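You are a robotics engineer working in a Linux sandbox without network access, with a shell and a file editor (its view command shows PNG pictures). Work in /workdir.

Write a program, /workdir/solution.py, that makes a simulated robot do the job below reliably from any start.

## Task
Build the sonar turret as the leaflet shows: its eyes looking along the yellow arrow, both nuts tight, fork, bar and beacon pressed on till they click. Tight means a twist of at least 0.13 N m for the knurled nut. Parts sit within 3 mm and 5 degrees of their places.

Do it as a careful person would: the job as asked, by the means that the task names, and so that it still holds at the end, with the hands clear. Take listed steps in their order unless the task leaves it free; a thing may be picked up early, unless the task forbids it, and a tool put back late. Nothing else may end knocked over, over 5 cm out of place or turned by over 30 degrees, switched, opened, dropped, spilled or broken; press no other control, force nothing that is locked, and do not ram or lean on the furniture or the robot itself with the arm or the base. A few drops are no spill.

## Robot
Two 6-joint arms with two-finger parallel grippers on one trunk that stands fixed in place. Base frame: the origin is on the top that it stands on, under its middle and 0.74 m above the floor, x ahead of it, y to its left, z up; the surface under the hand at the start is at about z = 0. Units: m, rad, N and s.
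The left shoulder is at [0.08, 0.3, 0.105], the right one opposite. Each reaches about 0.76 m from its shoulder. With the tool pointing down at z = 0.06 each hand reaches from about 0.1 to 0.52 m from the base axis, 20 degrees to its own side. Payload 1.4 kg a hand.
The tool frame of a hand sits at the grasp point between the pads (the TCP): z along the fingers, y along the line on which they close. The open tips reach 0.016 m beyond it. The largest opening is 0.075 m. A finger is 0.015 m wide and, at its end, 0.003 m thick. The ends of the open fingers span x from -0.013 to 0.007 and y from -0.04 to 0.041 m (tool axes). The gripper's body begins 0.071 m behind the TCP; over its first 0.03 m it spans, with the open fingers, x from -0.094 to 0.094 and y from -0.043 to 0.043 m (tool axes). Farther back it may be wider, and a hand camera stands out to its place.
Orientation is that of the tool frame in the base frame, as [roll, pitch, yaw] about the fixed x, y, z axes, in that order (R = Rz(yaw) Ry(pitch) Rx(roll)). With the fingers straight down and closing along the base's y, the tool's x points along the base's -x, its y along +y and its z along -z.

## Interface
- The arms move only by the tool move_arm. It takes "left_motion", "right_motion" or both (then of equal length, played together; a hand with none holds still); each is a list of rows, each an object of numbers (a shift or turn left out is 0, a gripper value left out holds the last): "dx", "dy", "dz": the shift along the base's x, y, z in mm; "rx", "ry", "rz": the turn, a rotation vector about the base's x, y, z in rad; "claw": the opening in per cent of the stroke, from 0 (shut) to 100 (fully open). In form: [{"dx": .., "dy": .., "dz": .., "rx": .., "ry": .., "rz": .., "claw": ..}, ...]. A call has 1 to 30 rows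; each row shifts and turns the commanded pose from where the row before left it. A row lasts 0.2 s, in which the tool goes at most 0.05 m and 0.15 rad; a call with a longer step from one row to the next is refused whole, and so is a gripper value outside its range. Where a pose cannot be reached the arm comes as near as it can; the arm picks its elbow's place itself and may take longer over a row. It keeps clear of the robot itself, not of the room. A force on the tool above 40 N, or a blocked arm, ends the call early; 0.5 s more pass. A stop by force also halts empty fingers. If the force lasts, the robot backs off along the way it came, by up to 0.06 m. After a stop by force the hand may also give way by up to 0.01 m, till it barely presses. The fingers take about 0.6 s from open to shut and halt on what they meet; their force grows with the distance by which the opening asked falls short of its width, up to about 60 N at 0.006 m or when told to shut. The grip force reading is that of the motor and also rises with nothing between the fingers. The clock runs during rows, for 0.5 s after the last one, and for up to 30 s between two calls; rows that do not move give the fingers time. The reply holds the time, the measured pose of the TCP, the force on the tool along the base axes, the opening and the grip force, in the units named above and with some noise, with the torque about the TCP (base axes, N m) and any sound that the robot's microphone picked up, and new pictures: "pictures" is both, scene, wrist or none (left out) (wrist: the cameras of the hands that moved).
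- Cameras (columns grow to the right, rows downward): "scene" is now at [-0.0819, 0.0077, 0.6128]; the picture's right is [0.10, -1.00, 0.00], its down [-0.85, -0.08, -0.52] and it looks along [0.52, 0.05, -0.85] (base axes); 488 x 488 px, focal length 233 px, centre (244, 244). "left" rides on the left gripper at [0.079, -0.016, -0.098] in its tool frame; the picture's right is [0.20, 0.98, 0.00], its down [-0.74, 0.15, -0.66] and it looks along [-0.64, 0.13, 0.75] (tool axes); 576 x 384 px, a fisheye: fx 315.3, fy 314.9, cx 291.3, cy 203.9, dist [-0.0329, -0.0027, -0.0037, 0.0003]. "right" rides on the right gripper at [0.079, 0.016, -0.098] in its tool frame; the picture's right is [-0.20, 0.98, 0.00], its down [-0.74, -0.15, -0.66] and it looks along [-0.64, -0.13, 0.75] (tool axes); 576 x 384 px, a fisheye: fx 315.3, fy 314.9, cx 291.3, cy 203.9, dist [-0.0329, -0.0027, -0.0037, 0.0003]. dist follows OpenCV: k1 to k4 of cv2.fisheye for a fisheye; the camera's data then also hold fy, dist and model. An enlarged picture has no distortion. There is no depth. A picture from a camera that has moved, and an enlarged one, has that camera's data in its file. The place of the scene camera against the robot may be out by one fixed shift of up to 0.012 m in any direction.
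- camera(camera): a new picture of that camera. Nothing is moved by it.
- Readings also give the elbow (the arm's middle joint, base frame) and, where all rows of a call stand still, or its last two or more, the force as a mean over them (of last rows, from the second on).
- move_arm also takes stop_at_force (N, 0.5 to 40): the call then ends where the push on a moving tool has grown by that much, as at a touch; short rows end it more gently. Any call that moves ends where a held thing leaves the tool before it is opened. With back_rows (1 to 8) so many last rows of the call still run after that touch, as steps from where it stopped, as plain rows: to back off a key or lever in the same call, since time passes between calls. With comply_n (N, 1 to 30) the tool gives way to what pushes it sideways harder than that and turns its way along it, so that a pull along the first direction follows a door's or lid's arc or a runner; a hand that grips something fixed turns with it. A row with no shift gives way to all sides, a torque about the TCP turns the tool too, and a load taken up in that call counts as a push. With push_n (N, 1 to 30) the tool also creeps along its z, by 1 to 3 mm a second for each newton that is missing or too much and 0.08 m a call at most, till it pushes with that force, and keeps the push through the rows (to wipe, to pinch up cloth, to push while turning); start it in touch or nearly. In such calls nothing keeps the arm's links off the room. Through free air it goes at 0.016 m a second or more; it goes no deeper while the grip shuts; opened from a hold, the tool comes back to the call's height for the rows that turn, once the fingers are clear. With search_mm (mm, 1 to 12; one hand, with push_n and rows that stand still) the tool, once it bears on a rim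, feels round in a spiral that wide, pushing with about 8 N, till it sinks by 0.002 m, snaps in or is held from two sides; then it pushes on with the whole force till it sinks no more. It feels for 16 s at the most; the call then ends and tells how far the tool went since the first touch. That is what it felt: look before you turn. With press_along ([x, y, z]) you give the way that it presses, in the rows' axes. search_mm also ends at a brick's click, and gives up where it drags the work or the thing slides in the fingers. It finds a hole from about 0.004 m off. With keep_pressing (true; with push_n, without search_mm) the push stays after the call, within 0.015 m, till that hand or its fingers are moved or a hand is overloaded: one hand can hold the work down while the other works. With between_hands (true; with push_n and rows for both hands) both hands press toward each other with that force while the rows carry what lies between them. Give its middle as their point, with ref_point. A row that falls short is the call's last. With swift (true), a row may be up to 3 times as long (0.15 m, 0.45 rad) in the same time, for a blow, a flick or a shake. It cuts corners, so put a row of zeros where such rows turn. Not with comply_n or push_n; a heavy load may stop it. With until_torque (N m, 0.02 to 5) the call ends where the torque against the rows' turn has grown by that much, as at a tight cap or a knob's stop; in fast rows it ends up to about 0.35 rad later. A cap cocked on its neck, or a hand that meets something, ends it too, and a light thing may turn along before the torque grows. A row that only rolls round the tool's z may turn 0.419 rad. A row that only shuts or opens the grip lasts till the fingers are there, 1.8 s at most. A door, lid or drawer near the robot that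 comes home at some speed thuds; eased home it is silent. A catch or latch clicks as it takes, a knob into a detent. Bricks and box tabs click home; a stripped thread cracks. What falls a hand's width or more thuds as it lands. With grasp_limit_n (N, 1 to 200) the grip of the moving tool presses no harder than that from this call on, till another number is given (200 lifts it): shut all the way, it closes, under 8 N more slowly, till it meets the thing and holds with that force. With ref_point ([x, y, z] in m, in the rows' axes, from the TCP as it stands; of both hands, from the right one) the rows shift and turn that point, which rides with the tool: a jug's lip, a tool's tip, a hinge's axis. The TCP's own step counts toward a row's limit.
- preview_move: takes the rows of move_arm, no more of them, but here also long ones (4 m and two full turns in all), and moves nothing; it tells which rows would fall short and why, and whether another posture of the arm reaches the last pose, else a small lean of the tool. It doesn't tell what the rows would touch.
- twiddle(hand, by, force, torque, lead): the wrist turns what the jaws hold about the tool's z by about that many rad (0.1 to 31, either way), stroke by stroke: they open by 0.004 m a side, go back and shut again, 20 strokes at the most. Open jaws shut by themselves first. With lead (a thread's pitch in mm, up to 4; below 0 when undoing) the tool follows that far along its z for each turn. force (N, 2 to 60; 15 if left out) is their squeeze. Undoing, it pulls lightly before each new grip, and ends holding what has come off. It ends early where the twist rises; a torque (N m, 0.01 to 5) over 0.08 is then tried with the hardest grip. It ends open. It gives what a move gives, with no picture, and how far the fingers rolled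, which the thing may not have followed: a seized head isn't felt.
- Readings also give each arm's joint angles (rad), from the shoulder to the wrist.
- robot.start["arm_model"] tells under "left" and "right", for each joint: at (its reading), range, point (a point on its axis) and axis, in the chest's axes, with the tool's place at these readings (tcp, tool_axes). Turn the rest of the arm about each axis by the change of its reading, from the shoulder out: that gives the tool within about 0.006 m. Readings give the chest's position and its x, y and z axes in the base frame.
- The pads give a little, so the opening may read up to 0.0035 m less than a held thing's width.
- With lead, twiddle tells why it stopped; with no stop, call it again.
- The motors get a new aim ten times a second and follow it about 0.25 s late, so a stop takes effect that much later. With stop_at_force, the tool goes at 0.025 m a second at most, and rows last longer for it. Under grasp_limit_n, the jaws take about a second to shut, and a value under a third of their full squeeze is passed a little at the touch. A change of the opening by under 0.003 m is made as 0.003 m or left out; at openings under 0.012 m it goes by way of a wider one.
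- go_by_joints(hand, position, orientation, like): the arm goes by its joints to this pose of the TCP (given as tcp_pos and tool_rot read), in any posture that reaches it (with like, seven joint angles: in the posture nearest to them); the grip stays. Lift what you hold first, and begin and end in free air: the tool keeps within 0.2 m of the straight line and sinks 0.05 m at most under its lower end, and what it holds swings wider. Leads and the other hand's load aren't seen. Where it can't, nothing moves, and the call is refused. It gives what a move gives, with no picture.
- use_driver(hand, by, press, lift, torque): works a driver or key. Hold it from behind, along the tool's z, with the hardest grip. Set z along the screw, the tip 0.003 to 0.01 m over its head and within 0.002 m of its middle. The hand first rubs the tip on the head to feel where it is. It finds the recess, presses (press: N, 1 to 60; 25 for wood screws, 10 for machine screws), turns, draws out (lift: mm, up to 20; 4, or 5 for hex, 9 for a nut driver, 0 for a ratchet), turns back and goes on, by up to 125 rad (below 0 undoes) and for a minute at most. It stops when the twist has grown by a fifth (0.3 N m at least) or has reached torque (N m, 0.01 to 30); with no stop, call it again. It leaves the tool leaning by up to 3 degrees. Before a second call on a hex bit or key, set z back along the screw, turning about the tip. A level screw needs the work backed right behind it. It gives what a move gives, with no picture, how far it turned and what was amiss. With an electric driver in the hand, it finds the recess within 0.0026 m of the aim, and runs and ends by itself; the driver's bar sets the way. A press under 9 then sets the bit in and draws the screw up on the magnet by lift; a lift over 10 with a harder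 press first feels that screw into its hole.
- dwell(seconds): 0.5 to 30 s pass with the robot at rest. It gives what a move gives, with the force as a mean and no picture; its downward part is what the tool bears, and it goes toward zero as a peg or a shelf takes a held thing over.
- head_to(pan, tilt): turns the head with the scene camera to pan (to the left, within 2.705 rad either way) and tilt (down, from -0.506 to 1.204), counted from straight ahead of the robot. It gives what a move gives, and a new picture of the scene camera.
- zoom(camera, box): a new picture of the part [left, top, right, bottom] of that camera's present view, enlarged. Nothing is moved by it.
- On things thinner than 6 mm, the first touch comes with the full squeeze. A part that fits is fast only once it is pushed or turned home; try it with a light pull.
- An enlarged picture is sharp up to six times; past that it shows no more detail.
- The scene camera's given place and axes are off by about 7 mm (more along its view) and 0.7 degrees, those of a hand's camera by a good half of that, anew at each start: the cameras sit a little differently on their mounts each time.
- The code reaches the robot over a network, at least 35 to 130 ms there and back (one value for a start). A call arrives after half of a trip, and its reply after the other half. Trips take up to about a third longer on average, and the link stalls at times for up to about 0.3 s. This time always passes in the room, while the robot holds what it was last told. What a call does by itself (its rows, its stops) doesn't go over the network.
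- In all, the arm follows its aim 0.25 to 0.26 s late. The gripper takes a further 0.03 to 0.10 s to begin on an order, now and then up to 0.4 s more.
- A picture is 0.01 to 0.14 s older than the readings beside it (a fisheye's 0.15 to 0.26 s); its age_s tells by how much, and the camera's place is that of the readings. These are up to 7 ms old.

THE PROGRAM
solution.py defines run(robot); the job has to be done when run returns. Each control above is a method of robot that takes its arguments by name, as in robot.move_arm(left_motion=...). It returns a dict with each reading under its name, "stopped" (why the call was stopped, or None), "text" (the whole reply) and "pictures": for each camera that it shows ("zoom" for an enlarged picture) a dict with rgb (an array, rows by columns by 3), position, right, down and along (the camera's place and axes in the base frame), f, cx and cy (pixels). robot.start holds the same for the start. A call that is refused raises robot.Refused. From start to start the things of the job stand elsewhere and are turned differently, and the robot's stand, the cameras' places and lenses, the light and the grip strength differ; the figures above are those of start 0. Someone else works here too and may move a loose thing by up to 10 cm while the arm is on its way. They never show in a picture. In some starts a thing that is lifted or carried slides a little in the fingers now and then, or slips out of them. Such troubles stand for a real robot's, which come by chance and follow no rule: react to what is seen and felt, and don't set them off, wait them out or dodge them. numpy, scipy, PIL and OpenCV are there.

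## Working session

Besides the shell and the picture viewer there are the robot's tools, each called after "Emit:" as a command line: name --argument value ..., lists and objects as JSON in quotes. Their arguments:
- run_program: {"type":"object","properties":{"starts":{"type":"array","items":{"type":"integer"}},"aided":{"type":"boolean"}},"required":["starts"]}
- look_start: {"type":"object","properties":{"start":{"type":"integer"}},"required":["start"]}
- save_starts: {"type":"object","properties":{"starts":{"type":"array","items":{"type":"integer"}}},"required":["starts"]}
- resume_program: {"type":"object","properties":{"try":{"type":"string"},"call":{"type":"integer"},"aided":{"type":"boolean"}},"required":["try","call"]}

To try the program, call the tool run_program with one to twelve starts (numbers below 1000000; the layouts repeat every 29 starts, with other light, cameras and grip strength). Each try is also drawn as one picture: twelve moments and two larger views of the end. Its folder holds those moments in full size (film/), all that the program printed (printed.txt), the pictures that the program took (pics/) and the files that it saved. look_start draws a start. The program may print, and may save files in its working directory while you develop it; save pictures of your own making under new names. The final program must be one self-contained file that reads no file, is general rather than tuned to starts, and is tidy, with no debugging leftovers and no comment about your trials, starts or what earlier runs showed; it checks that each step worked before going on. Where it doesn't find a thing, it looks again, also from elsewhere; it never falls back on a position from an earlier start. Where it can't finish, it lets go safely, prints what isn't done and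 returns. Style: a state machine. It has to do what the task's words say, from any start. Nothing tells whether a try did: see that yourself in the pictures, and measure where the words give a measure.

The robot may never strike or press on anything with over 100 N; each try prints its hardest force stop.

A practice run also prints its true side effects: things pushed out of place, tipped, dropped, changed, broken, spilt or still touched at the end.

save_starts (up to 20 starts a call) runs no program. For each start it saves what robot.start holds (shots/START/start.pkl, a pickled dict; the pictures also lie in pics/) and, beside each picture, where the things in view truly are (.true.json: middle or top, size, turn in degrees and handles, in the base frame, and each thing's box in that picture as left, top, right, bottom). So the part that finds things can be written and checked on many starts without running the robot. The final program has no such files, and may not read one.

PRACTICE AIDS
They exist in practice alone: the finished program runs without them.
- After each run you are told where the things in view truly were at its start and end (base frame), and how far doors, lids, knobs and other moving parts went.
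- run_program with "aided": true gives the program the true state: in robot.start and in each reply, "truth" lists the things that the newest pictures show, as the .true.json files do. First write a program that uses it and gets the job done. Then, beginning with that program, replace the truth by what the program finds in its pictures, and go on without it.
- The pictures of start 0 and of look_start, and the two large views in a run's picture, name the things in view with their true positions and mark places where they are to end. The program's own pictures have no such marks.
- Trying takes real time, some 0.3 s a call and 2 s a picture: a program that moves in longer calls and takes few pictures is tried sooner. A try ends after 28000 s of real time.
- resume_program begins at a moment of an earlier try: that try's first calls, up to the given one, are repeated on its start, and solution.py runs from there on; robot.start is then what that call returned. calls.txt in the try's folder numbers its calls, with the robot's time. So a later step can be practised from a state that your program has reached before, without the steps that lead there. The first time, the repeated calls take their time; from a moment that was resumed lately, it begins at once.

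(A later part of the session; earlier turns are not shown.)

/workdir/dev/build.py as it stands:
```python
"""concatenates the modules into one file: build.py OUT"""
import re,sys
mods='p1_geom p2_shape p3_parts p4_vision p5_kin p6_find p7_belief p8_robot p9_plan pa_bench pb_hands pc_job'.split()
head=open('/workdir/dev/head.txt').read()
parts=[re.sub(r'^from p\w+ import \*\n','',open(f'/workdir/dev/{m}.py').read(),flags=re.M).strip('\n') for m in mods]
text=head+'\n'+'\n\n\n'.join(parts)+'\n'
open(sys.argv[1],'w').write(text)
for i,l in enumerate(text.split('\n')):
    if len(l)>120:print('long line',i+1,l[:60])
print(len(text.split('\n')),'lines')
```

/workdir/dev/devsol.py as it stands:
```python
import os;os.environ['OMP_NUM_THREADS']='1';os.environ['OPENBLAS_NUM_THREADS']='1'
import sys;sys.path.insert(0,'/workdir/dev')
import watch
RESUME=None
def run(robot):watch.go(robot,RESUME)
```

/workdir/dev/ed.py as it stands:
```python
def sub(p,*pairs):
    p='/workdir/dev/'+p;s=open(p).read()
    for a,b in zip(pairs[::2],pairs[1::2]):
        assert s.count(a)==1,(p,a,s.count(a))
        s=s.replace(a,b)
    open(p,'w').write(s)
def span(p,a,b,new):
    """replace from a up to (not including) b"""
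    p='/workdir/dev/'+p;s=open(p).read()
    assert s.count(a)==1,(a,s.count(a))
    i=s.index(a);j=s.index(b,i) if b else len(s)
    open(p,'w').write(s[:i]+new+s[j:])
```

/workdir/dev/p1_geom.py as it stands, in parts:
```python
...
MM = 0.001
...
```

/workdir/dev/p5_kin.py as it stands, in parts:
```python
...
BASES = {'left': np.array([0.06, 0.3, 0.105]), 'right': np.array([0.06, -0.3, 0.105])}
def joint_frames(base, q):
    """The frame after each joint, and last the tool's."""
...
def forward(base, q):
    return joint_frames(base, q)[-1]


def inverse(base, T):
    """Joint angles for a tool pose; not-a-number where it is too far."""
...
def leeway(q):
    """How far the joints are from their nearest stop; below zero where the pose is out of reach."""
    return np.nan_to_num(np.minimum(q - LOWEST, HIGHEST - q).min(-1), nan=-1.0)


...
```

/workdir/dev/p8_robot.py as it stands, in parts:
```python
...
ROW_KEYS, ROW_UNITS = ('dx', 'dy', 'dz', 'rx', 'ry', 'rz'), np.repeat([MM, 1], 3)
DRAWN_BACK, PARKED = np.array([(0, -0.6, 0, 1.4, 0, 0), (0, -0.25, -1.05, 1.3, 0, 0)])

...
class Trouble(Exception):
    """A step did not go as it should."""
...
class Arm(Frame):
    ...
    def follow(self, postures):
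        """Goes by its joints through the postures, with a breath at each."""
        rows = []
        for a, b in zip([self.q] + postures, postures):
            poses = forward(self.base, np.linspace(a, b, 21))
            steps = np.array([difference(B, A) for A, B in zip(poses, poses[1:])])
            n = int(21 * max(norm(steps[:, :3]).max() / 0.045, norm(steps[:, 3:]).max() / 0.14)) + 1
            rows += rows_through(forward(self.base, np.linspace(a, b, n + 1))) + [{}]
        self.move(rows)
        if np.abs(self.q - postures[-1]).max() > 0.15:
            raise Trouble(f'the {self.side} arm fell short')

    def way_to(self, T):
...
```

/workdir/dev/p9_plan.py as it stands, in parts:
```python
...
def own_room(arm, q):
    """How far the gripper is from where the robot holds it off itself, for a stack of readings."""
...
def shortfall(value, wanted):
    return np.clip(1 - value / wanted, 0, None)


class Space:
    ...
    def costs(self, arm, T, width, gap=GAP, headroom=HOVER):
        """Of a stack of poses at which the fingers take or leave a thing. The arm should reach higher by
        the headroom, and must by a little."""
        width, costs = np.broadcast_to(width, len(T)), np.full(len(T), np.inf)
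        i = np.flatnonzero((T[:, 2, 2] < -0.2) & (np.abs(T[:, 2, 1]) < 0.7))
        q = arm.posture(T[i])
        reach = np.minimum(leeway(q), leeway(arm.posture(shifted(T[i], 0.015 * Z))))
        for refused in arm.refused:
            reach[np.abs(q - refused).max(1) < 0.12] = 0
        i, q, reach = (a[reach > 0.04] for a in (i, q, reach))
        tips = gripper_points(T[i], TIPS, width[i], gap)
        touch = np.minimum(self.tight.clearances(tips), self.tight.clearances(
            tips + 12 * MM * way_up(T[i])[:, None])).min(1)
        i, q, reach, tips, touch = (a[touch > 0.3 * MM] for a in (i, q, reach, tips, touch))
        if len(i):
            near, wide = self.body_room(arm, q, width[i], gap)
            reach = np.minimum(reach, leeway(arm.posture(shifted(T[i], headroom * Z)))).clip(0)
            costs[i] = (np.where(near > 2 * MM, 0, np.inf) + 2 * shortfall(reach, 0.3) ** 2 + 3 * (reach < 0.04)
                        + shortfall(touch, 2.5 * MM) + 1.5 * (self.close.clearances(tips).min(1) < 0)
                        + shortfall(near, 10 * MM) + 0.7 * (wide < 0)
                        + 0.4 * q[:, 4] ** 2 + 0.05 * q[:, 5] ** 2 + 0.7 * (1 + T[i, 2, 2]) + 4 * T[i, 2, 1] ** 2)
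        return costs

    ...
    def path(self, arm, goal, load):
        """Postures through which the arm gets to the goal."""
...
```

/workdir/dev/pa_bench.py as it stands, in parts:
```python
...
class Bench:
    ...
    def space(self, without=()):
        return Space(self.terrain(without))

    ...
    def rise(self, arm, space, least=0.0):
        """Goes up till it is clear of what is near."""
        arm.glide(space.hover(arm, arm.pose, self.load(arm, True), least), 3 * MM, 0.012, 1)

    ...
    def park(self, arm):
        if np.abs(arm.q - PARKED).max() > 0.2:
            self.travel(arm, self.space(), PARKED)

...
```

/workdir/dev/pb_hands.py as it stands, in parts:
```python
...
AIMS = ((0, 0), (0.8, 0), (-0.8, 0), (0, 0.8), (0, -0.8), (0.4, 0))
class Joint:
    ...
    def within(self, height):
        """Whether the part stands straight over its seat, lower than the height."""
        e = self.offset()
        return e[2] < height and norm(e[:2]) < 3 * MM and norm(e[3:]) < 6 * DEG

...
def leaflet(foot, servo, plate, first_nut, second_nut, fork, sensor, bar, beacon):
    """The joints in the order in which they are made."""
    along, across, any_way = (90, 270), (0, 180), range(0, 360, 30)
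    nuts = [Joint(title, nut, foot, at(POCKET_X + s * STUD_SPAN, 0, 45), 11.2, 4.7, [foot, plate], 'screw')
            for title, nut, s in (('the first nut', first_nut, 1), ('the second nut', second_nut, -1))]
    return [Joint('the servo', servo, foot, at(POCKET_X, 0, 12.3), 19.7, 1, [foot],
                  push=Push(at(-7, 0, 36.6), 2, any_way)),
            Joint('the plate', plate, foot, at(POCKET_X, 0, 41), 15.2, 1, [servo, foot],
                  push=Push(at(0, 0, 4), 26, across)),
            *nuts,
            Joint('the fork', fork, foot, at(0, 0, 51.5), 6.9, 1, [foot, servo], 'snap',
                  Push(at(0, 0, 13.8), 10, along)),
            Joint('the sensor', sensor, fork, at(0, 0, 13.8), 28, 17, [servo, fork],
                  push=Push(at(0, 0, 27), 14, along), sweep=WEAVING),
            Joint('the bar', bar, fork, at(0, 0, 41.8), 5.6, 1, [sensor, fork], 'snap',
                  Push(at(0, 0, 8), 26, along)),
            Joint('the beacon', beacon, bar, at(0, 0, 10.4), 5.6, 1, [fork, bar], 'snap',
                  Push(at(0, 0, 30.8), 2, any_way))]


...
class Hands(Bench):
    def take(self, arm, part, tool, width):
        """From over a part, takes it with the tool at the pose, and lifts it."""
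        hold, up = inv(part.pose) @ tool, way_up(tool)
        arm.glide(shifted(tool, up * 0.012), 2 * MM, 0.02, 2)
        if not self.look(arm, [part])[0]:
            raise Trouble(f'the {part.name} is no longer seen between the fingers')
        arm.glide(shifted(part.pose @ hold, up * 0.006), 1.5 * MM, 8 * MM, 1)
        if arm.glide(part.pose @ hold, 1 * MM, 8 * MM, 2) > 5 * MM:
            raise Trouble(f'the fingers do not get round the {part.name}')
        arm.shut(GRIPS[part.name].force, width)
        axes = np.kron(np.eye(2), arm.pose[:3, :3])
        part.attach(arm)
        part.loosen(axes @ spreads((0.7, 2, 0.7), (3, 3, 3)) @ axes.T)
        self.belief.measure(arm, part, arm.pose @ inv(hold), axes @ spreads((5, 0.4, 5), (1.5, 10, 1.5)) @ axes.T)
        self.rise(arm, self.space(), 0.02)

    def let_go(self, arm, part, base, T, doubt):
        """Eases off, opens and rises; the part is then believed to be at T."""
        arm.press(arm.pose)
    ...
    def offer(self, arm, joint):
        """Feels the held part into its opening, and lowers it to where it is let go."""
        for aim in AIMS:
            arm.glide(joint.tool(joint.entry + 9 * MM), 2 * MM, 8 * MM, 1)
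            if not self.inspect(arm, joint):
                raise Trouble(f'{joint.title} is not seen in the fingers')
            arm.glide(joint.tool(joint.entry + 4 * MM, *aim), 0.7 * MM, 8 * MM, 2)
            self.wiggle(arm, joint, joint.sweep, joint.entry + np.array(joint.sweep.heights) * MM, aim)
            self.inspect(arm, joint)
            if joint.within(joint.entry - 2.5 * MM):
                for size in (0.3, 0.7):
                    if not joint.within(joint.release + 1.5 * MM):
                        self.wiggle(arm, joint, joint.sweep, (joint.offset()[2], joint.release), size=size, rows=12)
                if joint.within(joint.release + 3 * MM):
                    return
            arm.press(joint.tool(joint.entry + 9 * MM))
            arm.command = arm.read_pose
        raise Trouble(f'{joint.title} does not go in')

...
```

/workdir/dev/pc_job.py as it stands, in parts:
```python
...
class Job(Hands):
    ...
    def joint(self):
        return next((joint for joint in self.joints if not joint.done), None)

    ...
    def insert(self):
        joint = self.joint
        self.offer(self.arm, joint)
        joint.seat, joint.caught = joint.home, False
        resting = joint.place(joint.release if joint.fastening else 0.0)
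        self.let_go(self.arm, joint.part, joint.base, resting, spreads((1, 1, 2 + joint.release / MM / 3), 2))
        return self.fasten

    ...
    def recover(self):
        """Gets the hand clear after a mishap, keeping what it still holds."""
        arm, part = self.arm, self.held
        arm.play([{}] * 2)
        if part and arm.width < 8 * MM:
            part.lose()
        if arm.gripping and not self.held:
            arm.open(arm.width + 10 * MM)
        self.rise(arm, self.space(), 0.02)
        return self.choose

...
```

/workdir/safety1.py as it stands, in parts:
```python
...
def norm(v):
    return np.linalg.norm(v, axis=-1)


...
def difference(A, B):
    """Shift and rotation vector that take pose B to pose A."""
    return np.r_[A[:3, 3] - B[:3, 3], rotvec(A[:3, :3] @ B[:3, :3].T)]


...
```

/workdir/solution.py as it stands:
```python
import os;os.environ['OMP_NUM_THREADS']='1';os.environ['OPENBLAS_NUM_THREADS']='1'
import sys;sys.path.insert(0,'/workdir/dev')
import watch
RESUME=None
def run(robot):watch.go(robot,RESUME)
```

```bash
cd /workdir/dev; cat > /tmp/e.py <<'E'
from ed import *
sub('p8_robot.py',
"(0, -0.25, -1.05, 1.3, 0, 0)","(0, -0.35, -0.85, 1.2, 0, 0)",
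"""        if np.abs(self.q - postures[-1]).max() > 0.15:
            raise Trouble(f'the {self.side} arm fell short')
""","""        if not self.is_at(postures[-1]):
            raise Trouble(f'the {self.side} arm fell short')

    def is_at(self, q):
        missed = difference(forward(self.base, q), self.read_pose)
        return norm(missed[:3]) < 0.035 and norm(missed[3:]) < 0.2
""")
sub('pa_bench.py',"if np.abs(arm.q - PARKED).max() > 0.2:","if not arm.is_at(PARKED):")
sub('p9_plan.py',
"+ shortfall(near, 10 * MM) + 0.7 * (wide < 0)\n","+ shortfall(near, 10 * MM) + 0.7 * (wide < 0) + 3 * shortfall(own_room(arm, q), 0.02)\n")
sub('pb_hands.py',
"at(0, 0, 51.5), 6.9, 1, [foot, servo]","at(0, 0, 51.5), 6.9, 1.5, [foot, servo]",
"        for aim in AIMS:\n","        for aim, lenience in zip(AIMS, itertools.count(0, 0.2 * MM)):\n",
"if joint.within(joint.entry - 2.5 * MM):","if joint.within(joint.entry - 2.5 * MM + lenience):",
"if joint.within(joint.release + 3 * MM):","if joint.within(joint.release + 3 * MM + lenience):")
sub('pc_job.py',
'''"""Gets the hand clear after a mishap, keeping what it still holds."""''',
'''"""Gets the hand clear after a mishap. What it still holds is laid down at every second one."""''',
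"""        self.rise(arm, self.space(), 0.02)
        return self.choose

    def give_up""","""        self.rise(arm, self.space(), 0.02)
        return self.put_back if self.held and self.mishaps % 2 == 0 else self.choose

    def give_up""")
E
python /tmp/e.py 2>&1 || PYTHONPATH=. python /tmp/e.py; cat p5_kin.py; cat > /tmp/k.py <<'E'
import sys;sys.path.insert(0,'/workdir/dev')
from p9_plan import *
for q in (PARKED,np.array((0, -0.25, -1.05, 1.3, 0, 0)),DRAWN_BACK):
    F=joint_frames(BASES['left'],q);print(np.round(F[:,:3,3]*1e3).tolist(),F[-1,:3,2],leeway(q),inverse(BASES['left'],F[-1]))
E
python /tmp/k.py
```

```text
Traceback (most recent call last):
  File "/tmp/e.py", line 1, in <module>
    from ed import *
ModuleNotFoundError: No module named 'ed'
from p1_geom import *


# ---------------------------------------------------------------- the arms' linkage
# Joints: swivel, shoulder, elbow, wrist pitch, wrist yaw, roll; at zero the upper arm
# stands upright and the rest points ahead. Postures and poses may come in stacks.

LINKS = np.array([(0, 0, 0), (0.02, 0, 0), (0, 0, 0.264), (0.245, 0, 0.06), (0.074, 0, 0), (0, 0, 0)])
AXES = np.array([Z, Y, Y, Y, Z, X])
TOOL = pose(np.array([Z, Y, -X]), (0.1664, 0, -0.044))
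LOWEST = np.array([-2.58, -1.536, -1.536, -1.536, -1.536, -2.059])
HIGHEST = np.array([2.58, 2.059, 1.483, 1.536, 1.536, 2.059])
BASES = {'left': np.array([0.06, 0.3, 0.105]), 'right': np.array([0.06, -0.3, 0.105])}


def joint_frames(base, q):
    """The frame after each joint, and last the tool's."""
    frames = [shift(base)]
    for link, axis, angle in zip(LINKS, AXES, np.moveaxis(q, -1, 0)[..., None, None]):
        spin = np.pad(np.cross(np.eye(3), axis), (0, 1))
        frames.append(frames[-1] @ (shift(link) + np.sin(angle) * spin + (1 - np.cos(angle)) * spin @ spin))
    return np.array(frames[1:] + [frames[-1] @ TOOL])


def forward(base, q):
    return joint_frames(base, q)[-1]


def inverse(base, T):
    """Joint angles for a tool pose; not-a-number where it is too far."""
    R = T[..., :3, :3]
    x, y, z = np.moveaxis(T[..., :3, 3] - base - R @ (TOOL[:3, 3] @ TOOL[:3, :3]), -1, 0)
    swivel = np.arctan2(y, x)
    cos, sin = np.cos(swivel)[..., None], np.sin(swivel)[..., None]
    ahead, aside = cos * R[..., 0, :] + sin * R[..., 1, :], cos * R[..., 1, :] - sin * R[..., 0, :]
    pitch, yaw = np.arctan2(-R[..., 2, 2], ahead[..., 2]), np.arcsin(np.clip(aside[..., 2], -1, 1))
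    upper, fore, crook = LINKS[2, 2], norm(LINKS[3]), np.arctan2(LINKS[3, 2], LINKS[3, 0])
    out, up = np.hypot(x, y) - LINKS[1, 0] - LINKS[4, 0] * np.cos(pitch), z + LINKS[4, 0] * np.sin(pitch)
    cosine = (out ** 2 + up ** 2 - upper ** 2 - fore ** 2) / (2 * upper * fore)
    bend = np.arccos(np.where(np.abs(cosine) < 1, cosine, np.nan))
    shoulder = np.arctan2(out, up) - np.arctan2(fore * np.sin(bend), upper + fore * cosine)
    elbow = bend + crook - np.pi / 2
    wrist = (pitch - shoulder - elbow + np.pi) % (2 * np.pi) - np.pi
    return np.stack([swivel, shoulder, elbow, wrist, yaw, np.arctan2(aside[..., 0], aside[..., 1])], -1)


def leeway(q):
    """How far the joints are from their nearest stop; below zero where the pose is out of reach."""
    return np.nan_to_num(np.minimum(q - LOWEST, HIGHEST - q).min(-1), nan=-1.0)


def jacobian(frames, point):
    """Shift of a point of the tool, and its turn, for each joint."""
    axes = np.einsum('nij,nj->ni', frames[:6, :3, :3], AXES)
    return np.c_[np.cross(axes, point - frames[:6, :3, 3]), axes].T
[[60.0, 300.0, 105.0], [80.0, 300.0, 105.0], [-11.0, 300.0, 353.0], [22.0, 300.0, 603.0], [96.0, 300.0, 603.0], [96.0, 300.0, 603.0], [263.0, 300.0, 559.0]] [1.00000000e+00 0.00000000e+00 4.71764494e-17] 0.3360000000000001 [ 0.   -0.35 -0.85  1.2   0.    0.  ]
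[[60.0, 300.0, 105.0], [80.0, 300.0, 105.0], [15.0, 300.0, 361.0], [22.0, 300.0, 613.0], [96.0, 300.0, 613.0], [96.0, 300.0, 613.0], [263.0, 300.0, 569.0]] [1.0000000e+00 0.0000000e+00 2.3078402e-17] 0.236 [ 0.   -0.25 -1.05  1.3   0.    0.  ]
[[60.0, 300.0, 105.0], [80.0, 300.0, 105.0], [-69.0, 300.0, 323.0], [99.0, 300.0, 511.0], [151.0, 300.0, 458.0], [151.0, 300.0, 458.0], [235.0, 300.0, 308.0]] [ 0.69670671  0.         -0.71735609] 0.13600000000000012 [ 0.00000000e+00 -6.00000000e-01 -2.22044605e-16  1.40000000e+00
  0.00000000e+00  0.00000000e+00]
```

```bash
cd /workdir; cmp dev/devsol.py solution.py; python dev/build.py /workdir/safety2.py
cat lg.sh
```

```text
2341 lines
#!/bin/bash
# lg.sh [run] : compact log
d=$(ls -d /workdir/runs/${1:-*}* | tail -1); sed -e 's/ doubt.*//' -e 's/np.int64//g' -e 's/  */ /g' -e 's/\(\.[0-9][0-9]\)[0-9]*/\1/g' -e 's/\[ /[/g' $d/log.txt | cut -c1-${W:-170}
```

Emit:
run_program --starts '[28,7,51,43]'

```text
start 28: the program ran to its end; ended at 265 s after 200 calls; force stops 0; side effects: none; picture: runs/059_start28/film.png
truly, at the start (base frame, m): turret foot middle [0.288, 0.174, 0.039], turned -128.0 degrees; blue pan servo middle [0.638, 0.151, 0.01], turned 150.0 degrees; clamp plate middle [0.458, 0.162, 0.025], turned -135.0 degrees; sonar sensor middle [0.241, -0.119, 0.022], turned 154.0 degrees; knurled nut middle [0.429, 0.069, 0.017], turned -179.0 degrees; knurled nut middle [0.41, 0.264, 0.017], turned 7.0 degrees; sensor fork middle [0.258, -0.037, 0.023], turned -132.0 degrees; top bar middle [0.146, 0.127, 0.008], turned 136.0 degrees; red beacon middle [0.129, 0.05, 0.009], turned -121.0 degrees; turret parts board middle [0.342, 0.052, 0.013], turned -135.0 degrees; leaflet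 middle [0.507, -0.111, 0.133], turned -135.0 degrees; teal club t-shirt middle [0.695, 0.439, 0.043], its own corners (two of the hem, then the upper outer ends) [[0.779, 0.532, 0.009], [0.692, 0.413, 0.002], [0.69, 0.582, 0.003], [0.797, 0.453, 0.001]], the middle of its top edge [0.583, 0.367, 0.011], 13% lying open
truly, at the end (base frame, m): turret foot middle [0.326, 0.351, 0.03], turned -136.0 degrees; blue pan servo middle [0.672, 0.076, 0.01], turned 144.0 degrees; clamp plate middle [0.458, 0.162, 0.025], turned -135.0 degrees; sonar sensor middle [0.241, -0.119, 0.022], turned 155.0 degrees; knurled nut middle [0.429, 0.069, 0.017], turned -179.0 degrees; knurled nut middle [0.41, 0.264, 0.017], turned 7.0 degrees; sensor fork middle [0.258, -0.037, 0.023], turned -132.0 degrees; top bar middle [0.146, 0.127, 0.008], turned 136.0 degrees; red beacon middle [0.128, 0.05, 0.009], turned -126.0 degrees
the servo cannot be brought into a fit grip
Not done: the servo, the plate, the first nut, the second nut, the fork, the sensor, the bar, the beacon.

start 7: the program ran to its end; ended at 1015 s after 576 calls; force stops 0; side effects: none; picture: runs/059_start7/film.png
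truly, at the start (base frame, m): turret foot middle [0.327, 0.287, 0.041], turned 10.0 degrees; blue pan servo middle [0.257, 0.528, 0.01], turned 34.0 degrees; clamp plate middle [0.292, 0.405, 0.025], turned -90.0 degrees; sonar sensor middle [0.129, 0.264, 0.008], turned -12.0 degrees; knurled nut middle [0.337, 0.202, 0.017], turned 20.0 degrees; sensor fork middle [0.125, 0.196, 0.01], turned 74.0 degrees; top bar middle [0.393, 0.406, 0.019], turned -91.0 degrees; red beacon middle [0.111, 0.054, 0.009], turned 21.0 degrees; leaflet middle [0.518, 0.245, 0.133], turned -90.0 degrees; turret parts board middle [0.287, 0.245, 0.013], turned -90.0 degrees
truly, at the end (base frame, m): turret foot middle [0.285, 0.272, 0.041], turned 15.0 degrees; blue pan servo middle [0.275, 0.269, 0.049], turned 15.0 degrees; clamp plate middle [0.275, 0.27, 0.057], turned -165.0 degrees; sonar sensor middle [0.123, 0.248, 0.008], turned -16.0 degrees; knurled nut middle [0.314, 0.279, 0.065], turned -10.0 degrees; sensor fork middle [0.285, 0.272, 0.089], turned 11.0 degrees; top bar middle [0.393, 0.406, 0.019], turned -92.0 degrees; red beacon middle [0.111, 0.054, 0.009], turned 21.0 degrees
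the first nut withstood 0.29 N m
the second nut withstood 0.25 N m
the sensor cannot be brought into a fit grip
Not done: the sensor, the bar, the beacon.

start 51: the program ran to its end; ended at 647 s after 409 calls; force stops 0; side effects: none; picture: runs/059_start51/film.png
truly, at the start (base frame, m): turret foot middle [0.309, 0.108, 0.041], turned -135.0 degrees; blue pan servo middle [0.233, 0.194, 0.023], turned 117.0 degrees; clamp plate middle [0.458, 0.186, 0.025], turned -135.0 degrees; sonar sensor middle [0.31, 0.21, 0.022], turned 6.0 degrees; knurled nut middle [0.351, -0.04, 0.017], turned 128.0 degrees; sensor fork middle [0.147, 0.024, 0.018], turned -64.0 degrees; top bar middle [0.143, 0.117, 0.008], turned 91.0 degrees; red beacon middle [0.145, -0.055, 0.02], turned -104.0 degrees; turret parts board middle [0.341, 0.077, 0.013], turned -135.0 degrees; leaflet middle [0.504, -0.087, 0.133], turned -135.0 degrees; teal club t-shirt middle [0.695, 0.439, 0.043], its own corners (two of the hem, then the upper outer ends) [[0.779, 0.532, 0.009], [0.692, 0.413, 0.002], [0.69, 0.582, 0.003], [0.797, 0.453, 0.001]], the middle of its top edge [0.583, 0.367, 0.011], 13% lying open
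truly, at the end (base frame, m): 
the first nut withstood 0.37 N m
fetch: the nut is no longer seen between the fingers
the second nut cannot be brought into a fit grip
Not done: the second nut, the fork, the sensor, the bar, the beacon.

start 43: the program ran to its end; ended at 1132 s after 638 calls; force stops 0; side effects: none; picture: runs/059_start43/film.png
truly, at the start (base frame, m): turret foot middle [0.231, 0.192, 0.036], turned 71.0 degrees; blue pan servo middle [0.159, -0.026, 0.034], turned 53.0 degrees; clamp plate middle [0.454, 0.186, 0.025], turned -134.0 degrees; sonar sensor middle [0.148, 0.104, 0.011], turned 106.0 degrees; knurled nut middle [0.326, 0.013, 0.017], turned -83.0 degrees; sensor fork middle [0.121, 0.044, 0.017], turned -64.0 degrees; top bar middle [0.43, 0.075, 0.019], turned -111.0 degrees; red beacon middle [0.23, -0.076, 0.02], turned 156.0 degrees; turret parts board middle [0.34, 0.075, 0.013], turned -134.0 degrees; leaflet middle [0.507, -0.086, 0.133], turned -134.0 degrees; teal club t-shirt middle [0.695, 0.439, 0.043], its own corners (two of the hem, then the upper outer ends) [[0.779, 0.532, 0.009], [0.692, 0.413, 0.002], [0.69, 0.582, 0.003], [0.797, 0.453, 0.001]], the middle of its top edge [0.583, 0.367, 0.011], 13% lying open
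truly, at the end (base frame, m): turret foot middle [0.312, 0.348, 0.03], turned -150.0 degrees; blue pan servo middle [0.321, 0.353, 0.038], turned -151.0 degrees; clamp plate middle [0.321, 0.352, 0.046], turned -150.0 degrees; sonar sensor middle [0.31, 0.352, 0.082], turned -151.0 degrees; knurled nut middle [0.355, 0.373, 0.054], turned 8.0 degrees; knurled nut middle [0.286, 0.333, 0.054], turned -112.0 degrees; sensor fork middle [0.312, 0.348, 0.078], turned 29.0 degrees; top bar middle [0.312, 0.348, 0.105], turned 29.0 degrees; red beacon middle [0.312, 0.348, 0.122], turned -124.0 degrees
the first nut withstood 0.40 N m
the second nut withstood 0.37 N m
The turret is built.
```

```bash
cd /workdir; W=170 ./lg.sh 059_start28 | grep -v 'see \|twist' | tail -90
```

```text
[78] == fetch the servo t=102 cpu=22
[78] plan inf left (0, 0) toolz [-0.7 -0.72 -0.01] stops 108
[78] == dislodge the servo t=102 cpu=23
[80] identify servo True [645. 134. 5.] up[0. 1. -0.01] yaw 135
[82] identify servo True [645. 131. 2.] up[0.03 1. 0.01] yaw 136
[82] shove servo [18.94 -7.81 0. 0. 0. -0.29] toolz [0.5 -0. -0.87]
[90] identify servo True [656. 125. 2.] up[0.03 1. 0.01] yaw 138
[90] == fetch the servo t=118 cpu=25
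[90] plan inf left (0, 0) toolz [-0.67 -0.74 -0.01] stops 108
[90] == dislodge the servo t=118 cpu=27
[92] identify servo True [655. 126. 3.] up[0. 1. -0.01] yaw 137
[94] identify servo True [655. 125. 3.] up[0.01 1. -0.01] yaw 137
[94] shove servo [-7.84 -18.62 0. 0. 0. -1.83] toolz [0.67 -0. -0.74]
[101] identify servo True [650. 112. 3.] up[0.01 1. 0. ] yaw 136
[101] == fetch the servo t=134 cpu=29
[101] plan inf left (0, 0) toolz [-0.69 -0.73 -0. ] stops 108
[101] == dislodge the servo t=134 cpu=31
[103] identify servo True [650. 113. 3.] up[0.01 1. -0.01] yaw 136
[105] identify servo True [650. 113. 3.] up[0.01 1. -0. ] yaw 136
[105] shove servo [20.44 -0.09 0. -0. -0. 0.58] toolz [0.58 -0.33 -0.74]
[112] identify servo True [661. 109. 3.] up[0.02 1. -0. ] yaw 139
[112] == fetch the servo t=149 cpu=33
[112] plan inf left (0, 0) toolz [-0.65 -0.76 0. ] stops 108
[112] == dislodge the servo t=149 cpu=35
[114] identify servo True [661. 109. 3.] up[0.01 1. -0.01] yaw 139
[116] identify servo True [662. 109. 3.] up[0.01 1. -0.01] yaw 139
[116] shove servo [0.16 -20.23 0. 0. 0. -1.81] toolz [0.58 -0.33 -0.74]
[123] identify servo True [662. 102. 3.] up[0.01 1. -0.02] yaw 141
[123] == fetch the servo t=164 cpu=37
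[123] plan inf left (0, 0) toolz [-0.64 -0.77 0.02] stops 108
[123] == dislodge the servo t=164 cpu=39
[125] identify servo True [662. 102. 3.] up[0.01 1. -0.01] yaw 141
[127] identify servo True [662. 103. 3.] up[0.01 1. -0.01] yaw 141
[127] shove servo [0.16 -20.23 0. 0. -0. -1.8 ] toolz [0.58 -0.33 -0.74]
[134] identify servo True [662. 96. 3.] up[0.01 1. -0.02] yaw 144
[134] == fetch the servo t=178 cpu=41
[134] plan inf left (0, 0) toolz [-0.59 -0.81 0.02] stops 108
[134] == dislodge the servo t=178 cpu=43
[136] identify servo True [662. 95. 3.] up[0.01 1. -0.02] yaw 144
[139] find servo NOT FOUND
[139] find servo NOT FOUND
[139] identify servo False [662. 95. 3.] up[0.01 1. -0.02] yaw 144
[139] == search the servo t=184 cpu=44
[149] find servo [645. 109. 21.] up[-0.91 0.32 0.26] yaw 38
[149] find plate [459. 169. 23.] up[-0.01 0.01 1. ] yaw 45
[149] find nut [429. 76. 11.] up[0.13 0.01 0.99] yaw -1
[149] find nut [410. 272. 11.] up[0.04 0.04 1. ] yaw 2
[149] find fork [274. -46. 24.] up[0.14 0.99 0.01] yaw -132
[149] find sensor [235. -122. 12.] up[-0.02 0.38 0.93] yaw 155
[149] find bar [144. 135. 0.] up[-0. -0.02 1. ] yaw 136
[149] find beacon [118. 69. 10.] up[-0.21 0.98 -0.06] yaw 38
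[149] == fetch the servo t=190 cpu=48
[149] plan inf left (0, 0) toolz [-0.93 0.25 -0.26] stops 108
[149] == dislodge the servo t=190 cpu=50
[152] find servo [648. 102. 11.] up[0.03 1. -0.01] yaw 134
[153] identify servo True [660. 98. 3.] up[0. 1. -0.01] yaw 133
[153] == fetch the servo t=200 cpu=51
[153] plan inf left (0, 0) toolz [-0.73 -0.69 0.01] stops 108
[153] == dislodge the servo t=200 cpu=53
[155] identify servo True [660. 98. 3.] up[0. 1. -0.01] yaw 133
[157] identify servo True [661. 98. 4.] up[-0. 1. -0.01] yaw 134
[157] shove servo [0.16 -20.24 0. 0. -0. -1.78] toolz [0.58 -0.33 -0.74]
[165] identify servo True [661. 89. 4.] up[-0. 1. -0.01] yaw 137
[165] == fetch the servo t=215 cpu=55
[165] plan inf left (0, 0) toolz [-0.68 -0.73 0.01] stops 108
[165] == dislodge the servo t=215 cpu=56
[167] identify servo True [661. 90. 3.] up[0. 1. -0.] yaw 137
[169] identify servo True [661. 90. 3.] up[0. 1. -0.01] yaw 137
[169] shove servo [0.16 -20.24 0. 0. 0. -1.77] toolz [0.58 -0.33 -0.74]
[176] identify servo True [660. 85. 3.] up[0. 1. -0.01] yaw 139
[176] == fetch the servo t=230 cpu=58
[176] plan inf left (0, 0) toolz [-0.65 -0.76 0.01] stops 108
[176] == dislodge the servo t=230 cpu=60
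[178] identify servo True [660. 85. 3.] up[0. 1. -0.01] yaw 139
[180] identify servo True [660. 86. 3.] up[0. 1. -0.01] yaw 139
[180] shove servo [0.16 -20.24 0. 0. -0. -1.77] toolz [0.58 -0.33 -0.74]
[188] identify servo True [660. 79. 3.] up[0. 1. -0.01] yaw 143
[188] == fetch the servo t=245 cpu=62
[188] plan inf left (0, 0) toolz [-0.61 -0.79 0.01] stops 108
[188] == dislodge the servo t=245 cpu=64
[190] identify servo True [660. 80. 3.] up[0.01 1. -0. ] yaw 143
[192] identify servo True [660. 80. 3.] up[0.01 1. -0. ] yaw 143
[192] shove servo [-7.68 -18.67 0. 0. -0. -1.81] toolz [0.58 -0.33 -0.74]
[198] identify servo True [659. 70. 3.] up[0.02 1. -0.01] yaw 145
[198] == fetch the servo t=258 cpu=66
[198] PRINT the servo cannot be brought into a fit grip
[198] == give_up the servo t=258 cpu=66
[198] == finish the servo t=258 cpu=66
[200] PRINT Not done: the servo, the plate, the first nut, the second nut, the fork, the sensor, the bar, the beacon.
[200] END 265.0
```

View /workdir/runs/059_start28/film.png

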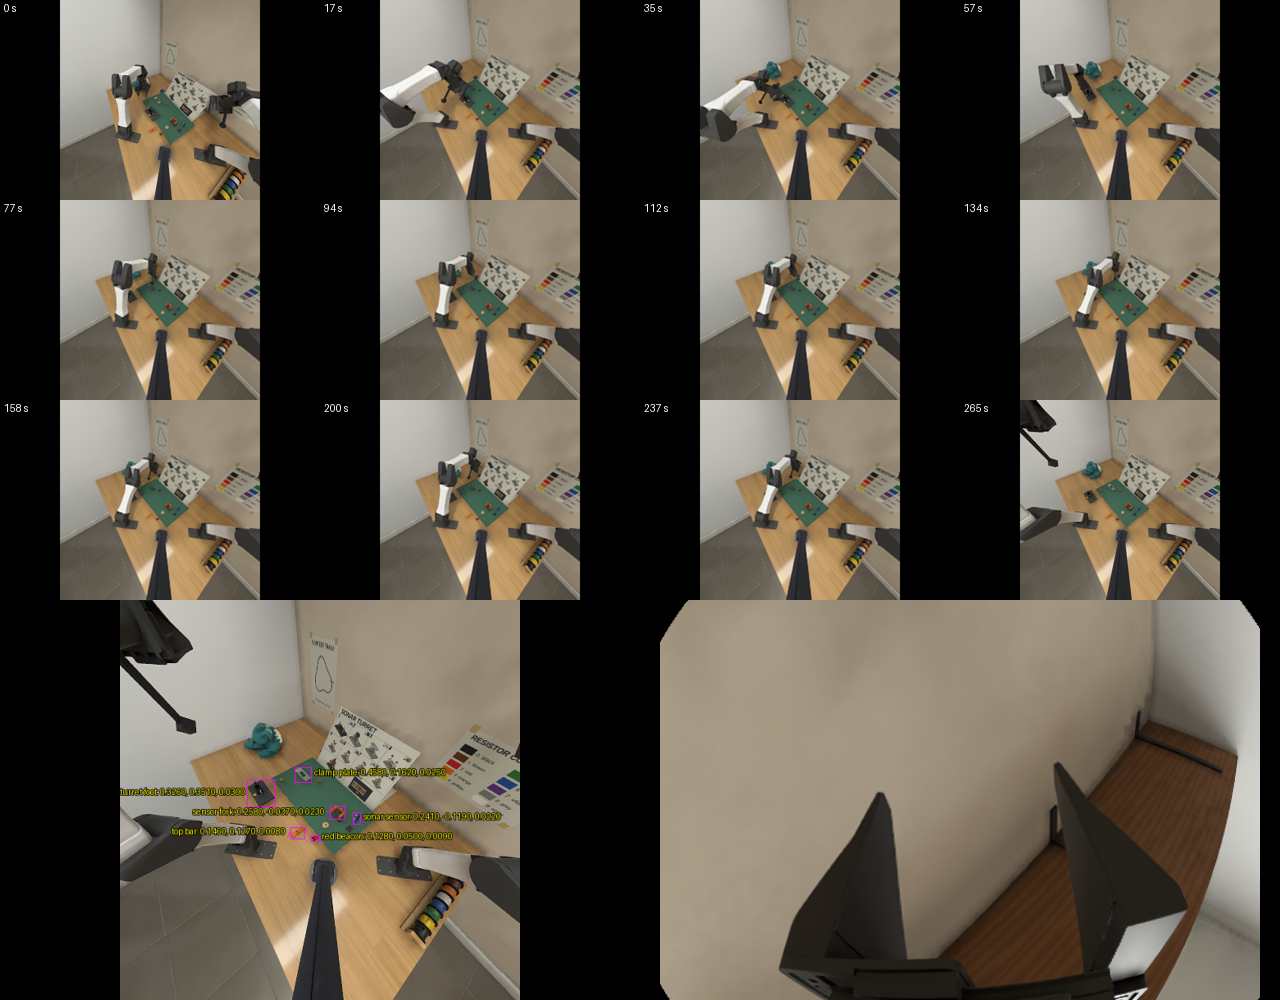

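```bash
cd /workdir; W=170 ./lg.sh 059_start28 | grep -v 'see \|twist' | head -42; ls runs/059_start28; echo; W=170 ./lg.sh 059_start51 | grep -v 'see \|twist' | sed -n '/fetch the second nut/,$p' | head -70
```

```text
[0] == wake the servo t=0 cpu=0
[11] find foot [288. 181. 13.] up[0. 0.04 1. ] yaw -123
[11] find servo [613. 135. 21.] up[0.02 1. 0.01] yaw 150
[11] find plate [459. 169. 23.] up[-0.01 0.01 1. ] yaw 45
[11] find nut [429. 76. 11.] up[0.13 0.01 0.99] yaw -1
[11] find nut [410. 272. 11.] up[0.04 0.04 1. ] yaw 2
[11] find fork [274. -46. 24.] up[0.14 0.99 0.01] yaw -132
[11] find sensor [235. -122. 12.] up[-0.02 0.38 0.93] yaw 155
[11] find bar [144. 135. 0.] up[-0. -0.02 1. ] yaw 136
[11] find beacon [118. 69. 10.] up[-0.21 0.98 -0.06] yaw 38
[11] == measure the servo t=8 cpu=6
[34] checkpoint servo
[34] == settle the servo t=40 cpu=8
[37] identify foot True [288. 180. 12.] up[0.02 0.09 1. ] yaw -127
[43] shut 26.9/27.2
[45] set_down foot [319. 361. 3.] up[0. 0. 1.] yaw -135 toolz [-0. 0.01 -1. ]
[53] identify foot True [319. 361. 3.] up[0.01 -0. 1. ] yaw -135
[53] == settle the servo t=64 cpu=11
[53] == fetch the servo t=64 cpu=11
[53] plan 11.26 left (20, 18) toolz [0.61 -0.34 -0.72] stops 108
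[56] identify servo True [624. 148. 3.] up[0.01 1. -0. ] yaw 151
[56] == fetch the servo t=71 cpu=14
[56] plan inf left (0, 0) toolz [-0.48 -0.87 0. ] stops 108
[56] == dislodge the servo t=71 cpu=16
[58] identify servo True [624. 148. 3.] up[0.02 1. -0.01] yaw 151
[61] identify servo True [624. 148. 4.] up[0.01 1. -0.01] yaw 151
[61] shove servo [14.5 -14.36 0. -0. -0. -1.14] toolz [0.5 -0. -0.87]
[67] identify servo True [631. 139. 4.] up[0.03 1. -0.01] yaw 152
[67] == fetch the servo t=86 cpu=18
[67] plan inf left (0, 0) toolz [-0.48 -0.88 0.01] stops 108
[67] == dislodge the servo t=86 cpu=19
[70] identify servo True [632. 140. 4.] up[0.01 1. -0.02] yaw 151
[72] identify servo True [630. 138. 4.] up[0.02 1. 0. ] yaw 152
[72] shove servo [32.8 -13.52 0. -0. 0. -0.54] toolz [0.5 -0. -0.87]
[78] identify servo True [646. 133. 2.] up[0.02 1. 0.01] yaw 136
[78] == fetch the servo t=102 cpu=22
[78] plan inf left (0, 0) toolz [-0.7 -0.72 -0.01] stops 108
[78] == dislodge the servo t=102 cpu=23
[80] identify servo True [645. 134. 5.] up[0. 1. -0.01] yaw 135
[82] identify servo True [645. 131. 2.] up[0.03 1. 0.01] yaw 136
[82] shove servo [18.94 -7.81 0. 0. 0. -0.29] toolz [0.5 -0. -0.87]
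[90] identify servo True [656. 125. 2.] up[0.03 1. 0.01] yaw 138
calls.txt
ck_034_servo.pkl
film
film.png
fits
log.txt
motion.txt
pics
printed.txt
solution.py
survey011.jpg
survey149.jpg

[262] == fetch the second nut t=435 cpu=28
[262] plan 6.33 left (4, 16) toolz [0.46 -0.44 -0.78] stops 39
[266] find nut [611. 161. 26.] up[-0.11 0.49 -0.87] yaw -122
[267] identify nut True [609. 161. 26.] up[-0.13 0.52 -0.84] yaw -123
[267] == fetch the second nut t=444 cpu=32
[267] plan 5.82 left (4, 15) toolz [0.41 -0.4 -0.82] stops 39
[270] find nut [617. 166. 11.] up[0.01 0.16 0.99] yaw 2
[271] identify nut True [620. 165. 11.] up[-0.02 0.2 0.98] yaw 2
[271] == fetch the second nut t=449 cpu=37
[271] plan 1.34 left (7, 42) toolz [0.35 -0.45 -0.82] stops 0
[274] find nut [622. 169. 12.] up[0.12 0.24 0.96] yaw 89
[275] identify nut True [625. 167. 11.] up[0.15 0.18 0.97] yaw 88
[277] PRINT fetch: the nut is no longer seen between the fingers
[277] == recover the second nut t=454 cpu=38
[279] == fetch the second nut t=457 cpu=38
[279] plan 3.07 left (9, 41) toolz [0.56 -0.3 -0.78] stops 0
[282] find nut [636. 148. 12.] up[-0.01 -0. -1. ] yaw -176
[283] identify nut True [640. 147. 11.] up[-0.01 -0.01 -1. ] yaw -176
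[283] == fetch the second nut t=459 cpu=39
[283] plan inf left (0, 0) toolz [-0.01 0.01 1. ] stops 39
[283] == dislodge the second nut t=459 cpu=42
[285] identify nut True [640. 147. 11.] up[-0.01 -0.01 -1. ] yaw -176
[288] identify nut True [641. 148. 11.] up[-0.01 -0.01 -1. ] yaw -176
[288] shove nut [24.63 24.85 0. 0. 0. 3.05] toolz [0.33 -0.58 -0.74]
[296] find nut NOT FOUND
[296] find nut NOT FOUND
[296] identify nut False [662. 169. 11.] up[-0.01 -0.01 -1. ] yaw -176
[296] == search the second nut t=476 cpu=44
[305] find nut NOT FOUND
[305] find fork [186. 40. 21.] up[0.03 1. -0.06] yaw -64
[305] find sensor [326. 227. 12.] up[-0.01 0.39 0.92] yaw 7
[305] find bar [160. 123. 0.] up[0. -0.01 1. ] yaw 91
[305] find beacon [151. -42. 21.] up[0.06 1. -0.05] yaw 59
[305] find nut NOT FOUND
[307] find nut [630. 147. 0.] up[-0.06 0.03 1. ] yaw 3
[307] == fetch the second nut t=489 cpu=47
[307] plan 7.18 left (7, 42) toolz [0.34 -0.57 -0.75] stops 39
[310] identify nut True [642. 148. 10.] up[0.01 0.01 -1. ] yaw 2
[310] == fetch the second nut t=497 cpu=50
[310] plan inf left (0, 0) toolz [-0.01 0.01 1. ] stops 39
[310] == dislodge the second nut t=497 cpu=53
[313] identify nut True [642. 147. 10.] up[0.01 0.01 -1. ] yaw 2
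[316] identify nut True [642. 147. 10.] up[0.01 0.01 -1. ] yaw 2
[316] shove nut [24.64 24.85 0. 0. 0. 3.03] toolz [0.33 -0.58 -0.74]
[324] find nut NOT FOUND
[324] find nut NOT FOUND
[324] identify nut False [663. 168. 10.] up[0.01 0.01 -1. ] yaw 2
[324] == search the second nut t=515 cpu=56
[333] find nut NOT FOUND
[333] find fork [186. 40. 21.] up[0.03 1. -0.06] yaw -64
[333] find sensor [326. 227. 12.] up[-0.01 0.39 0.92] yaw 7
[333] find bar [160. 123. 0.] up[0. -0.01 1. ] yaw 91
[333] find beacon [151. -42. 21.] up[0.06 1. -0.05] yaw 59
[333] find nut NOT FOUND
[335] find nut [634. 148. 0.] up[0.03 0.02 1. ] yaw -3
[335] == fetch the second nut t=528 cpu=58
[335] plan 6.83 left (7, 42) toolz [0.49 -0.51 -0.7 ] stops 39
[338] identify nut True [644. 151. 10.] up[0.01 -0. -1. ] yaw -8
[338] == fetch the second nut t=535 cpu=62
[338] plan inf left (0, 0) toolz [-0.01 -0. 1. ] stops 39
[338] == dislodge the second nut t=535 cpu=65
[341] identify nut True [644. 151. 10.] up[0.01 -0. -1. ] yaw -8
[344] identify nut True [644. 151. 10.] up[0.01 0. -1. ] yaw -8
[344] shove nut [14.22 14.35 0. 0. 0. 1.76] toolz [0.33 -0.58 -0.74]
[352] identify nut True [648. 153. 10.] up[0.01 -0. -1. ] yaw -8
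[352] == fetch the second nut t=554 cpu=67
[352] plan inf left (0, 0) toolz [-0.01 -0. 1. ] stops 39
[352] == dislodge the second nut t=554 cpu=70
[355] identify nut True [648. 152. 10.] up[0.01 -0. -1. ] yaw -8
[357] identify nut True [648. 152. 10.] up[0.01 0. -1. ] yaw -7
```

```bash
cd /workdir;  W=170 ./lg.sh 059_start7 | grep -v 'see \|twist' | sed -n '/fetch the sensor/,$p' | head -60; ls runs/059_start7 runs/059_start51
```

```text
[493] == fetch the sensor t=809 cpu=52
[493] plan inf left (0, 0) toolz [0.23 0.97 -0.02] stops 108
[493] == dislodge the sensor t=809 cpu=54
[495] identify sensor True [125. 272. 13.] up[0.03 1. 0.07] yaw -13
[516] identify sensor True [128. 263. 2.] up[-0. 1. 0.06] yaw -12
[516] shove sensor [-7.77 -18.89 0. 0. -0. 0.53] toolz [-0.33 0.58 -0.74]
[524] identify sensor True [122. 246. 2.] up[-0.02 1. 0.06] yaw -15
[524] == fetch the sensor t=856 cpu=59
[524] plan inf left (0, 0) toolz [0.25 0.97 -0.06] stops 108
[524] == dislodge the sensor t=856 cpu=60
[527] identify sensor True [120. 255. 13.] up[0.01 1. 0.09] yaw -17
[527] == fetch the sensor t=867 cpu=61
[527] plan inf left (0, 0) toolz [0.28 0.95 -0.09] stops 108
[527] == dislodge the sensor t=867 cpu=62
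[529] identify sensor True [120. 255. 13.] up[0.01 1. 0.09] yaw -16
[532] identify sensor True [124. 250. 4.] up[0. 1. 0.07] yaw -15
[532] == fetch the sensor t=880 cpu=64
[532] plan inf left (0, 0) toolz [0.26 0.96 -0.07] stops 108
[532] == dislodge the sensor t=880 cpu=65
[535] identify sensor True [120. 255. 13.] up[0.02 0.99 0.1 ] yaw -16
[535] == fetch the sensor t=891 cpu=66
[535] plan inf left (0, 0) toolz [0.28 0.95 -0.1 ] stops 108
[535] == dislodge the sensor t=891 cpu=67
[537] identify sensor True [120. 255. 13.] up[0.02 0.99 0.1 ] yaw -16
[540] identify sensor True [124. 251. 4.] up[0.01 1. 0.06] yaw -16
[540] == fetch the sensor t=904 cpu=69
[540] plan inf left (0, 0) toolz [0.27 0.96 -0.06] stops 108
[540] == dislodge the sensor t=904 cpu=70
[543] identify sensor True [120. 255. 13.] up[0.02 0.99 0.1 ] yaw -16
[543] == fetch the sensor t=915 cpu=71
[543] plan inf left (0, 0) toolz [0.28 0.95 -0.1 ] stops 108
[543] == dislodge the sensor t=915 cpu=72
[545] identify sensor True [120. 255. 13.] up[0.02 0.99 0.1 ] yaw -16
[548] identify sensor True [123. 251. 4.] up[0.01 1. 0.06] yaw -16
[548] == fetch the sensor t=928 cpu=74
[548] plan inf left (0, 0) toolz [0.27 0.96 -0.06] stops 108
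[548] == dislodge the sensor t=928 cpu=75
[551] identify sensor True [120. 255. 13.] up[0.02 0.99 0.1 ] yaw -17
[551] == fetch the sensor t=939 cpu=76
[551] plan inf left (0, 0) toolz [0.29 0.95 -0.1 ] stops 108
[551] == dislodge the sensor t=939 cpu=77
[553] identify sensor True [120. 255. 13.] up[0.02 0.99 0.1 ] yaw -17
[556] identify sensor True [124. 251. 4.] up[0.01 1. 0.06] yaw -16
[556] == fetch the sensor t=952 cpu=79
[556] plan inf left (0, 0) toolz [0.27 0.96 -0.06] stops 108
[556] == dislodge the sensor t=952 cpu=80
[559] identify sensor True [120. 255. 13.] up[0.02 0.99 0.1 ] yaw -16
[559] == fetch the sensor t=963 cpu=81
[559] plan inf left (0, 0) toolz [0.28 0.95 -0.1 ] stops 108
[559] == dislodge the sensor t=963 cpu=82
[561] identify sensor True [120. 255. 13.] up[0.02 0.99 0.1 ] yaw -16
[564] identify sensor True [124. 251. 4.] up[0.01 1. 0.06] yaw -16
[564] == fetch the sensor t=976 cpu=84
[564] plan inf left (0, 0) toolz [0.27 0.96 -0.06] stops 108
[564] == dislodge the sensor t=976 cpu=85
[567] identify sensor True [120. 255. 12.] up[0.02 0.99 0.1 ] yaw -16
[567] == fetch the sensor t=987 cpu=86
[567] plan inf left (0, 0) toolz [0.28 0.95 -0.1 ] stops 108
[567] == dislodge the sensor t=987 cpu=87
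[569] identify sensor True [120. 255. 12.] up[0.02 0.99 0.1 ] yaw -16
runs/059_start51:
calls.txt
ck_033_servo.pkl
ck_086_plate.pkl
ck_111_nut.pkl
ck_262_nut.pkl
film
film.png
fits
log.txt
motion.txt
pics
printed.txt
solution.py
survey010.jpg
survey040.jpg
survey305.jpg
survey333.jpg

runs/059_start7:
calls.txt
ck_034_servo.pkl
ck_135_plate.pkl
ck_160_nut.pkl
ck_312_nut.pkl
ck_457_fork.pkl
ck_493_sensor.pkl
film
film.png
fits
log.txt
motion.txt
pics
printed.txt
solution.py
survey011.jpg
survey042.jpg
```

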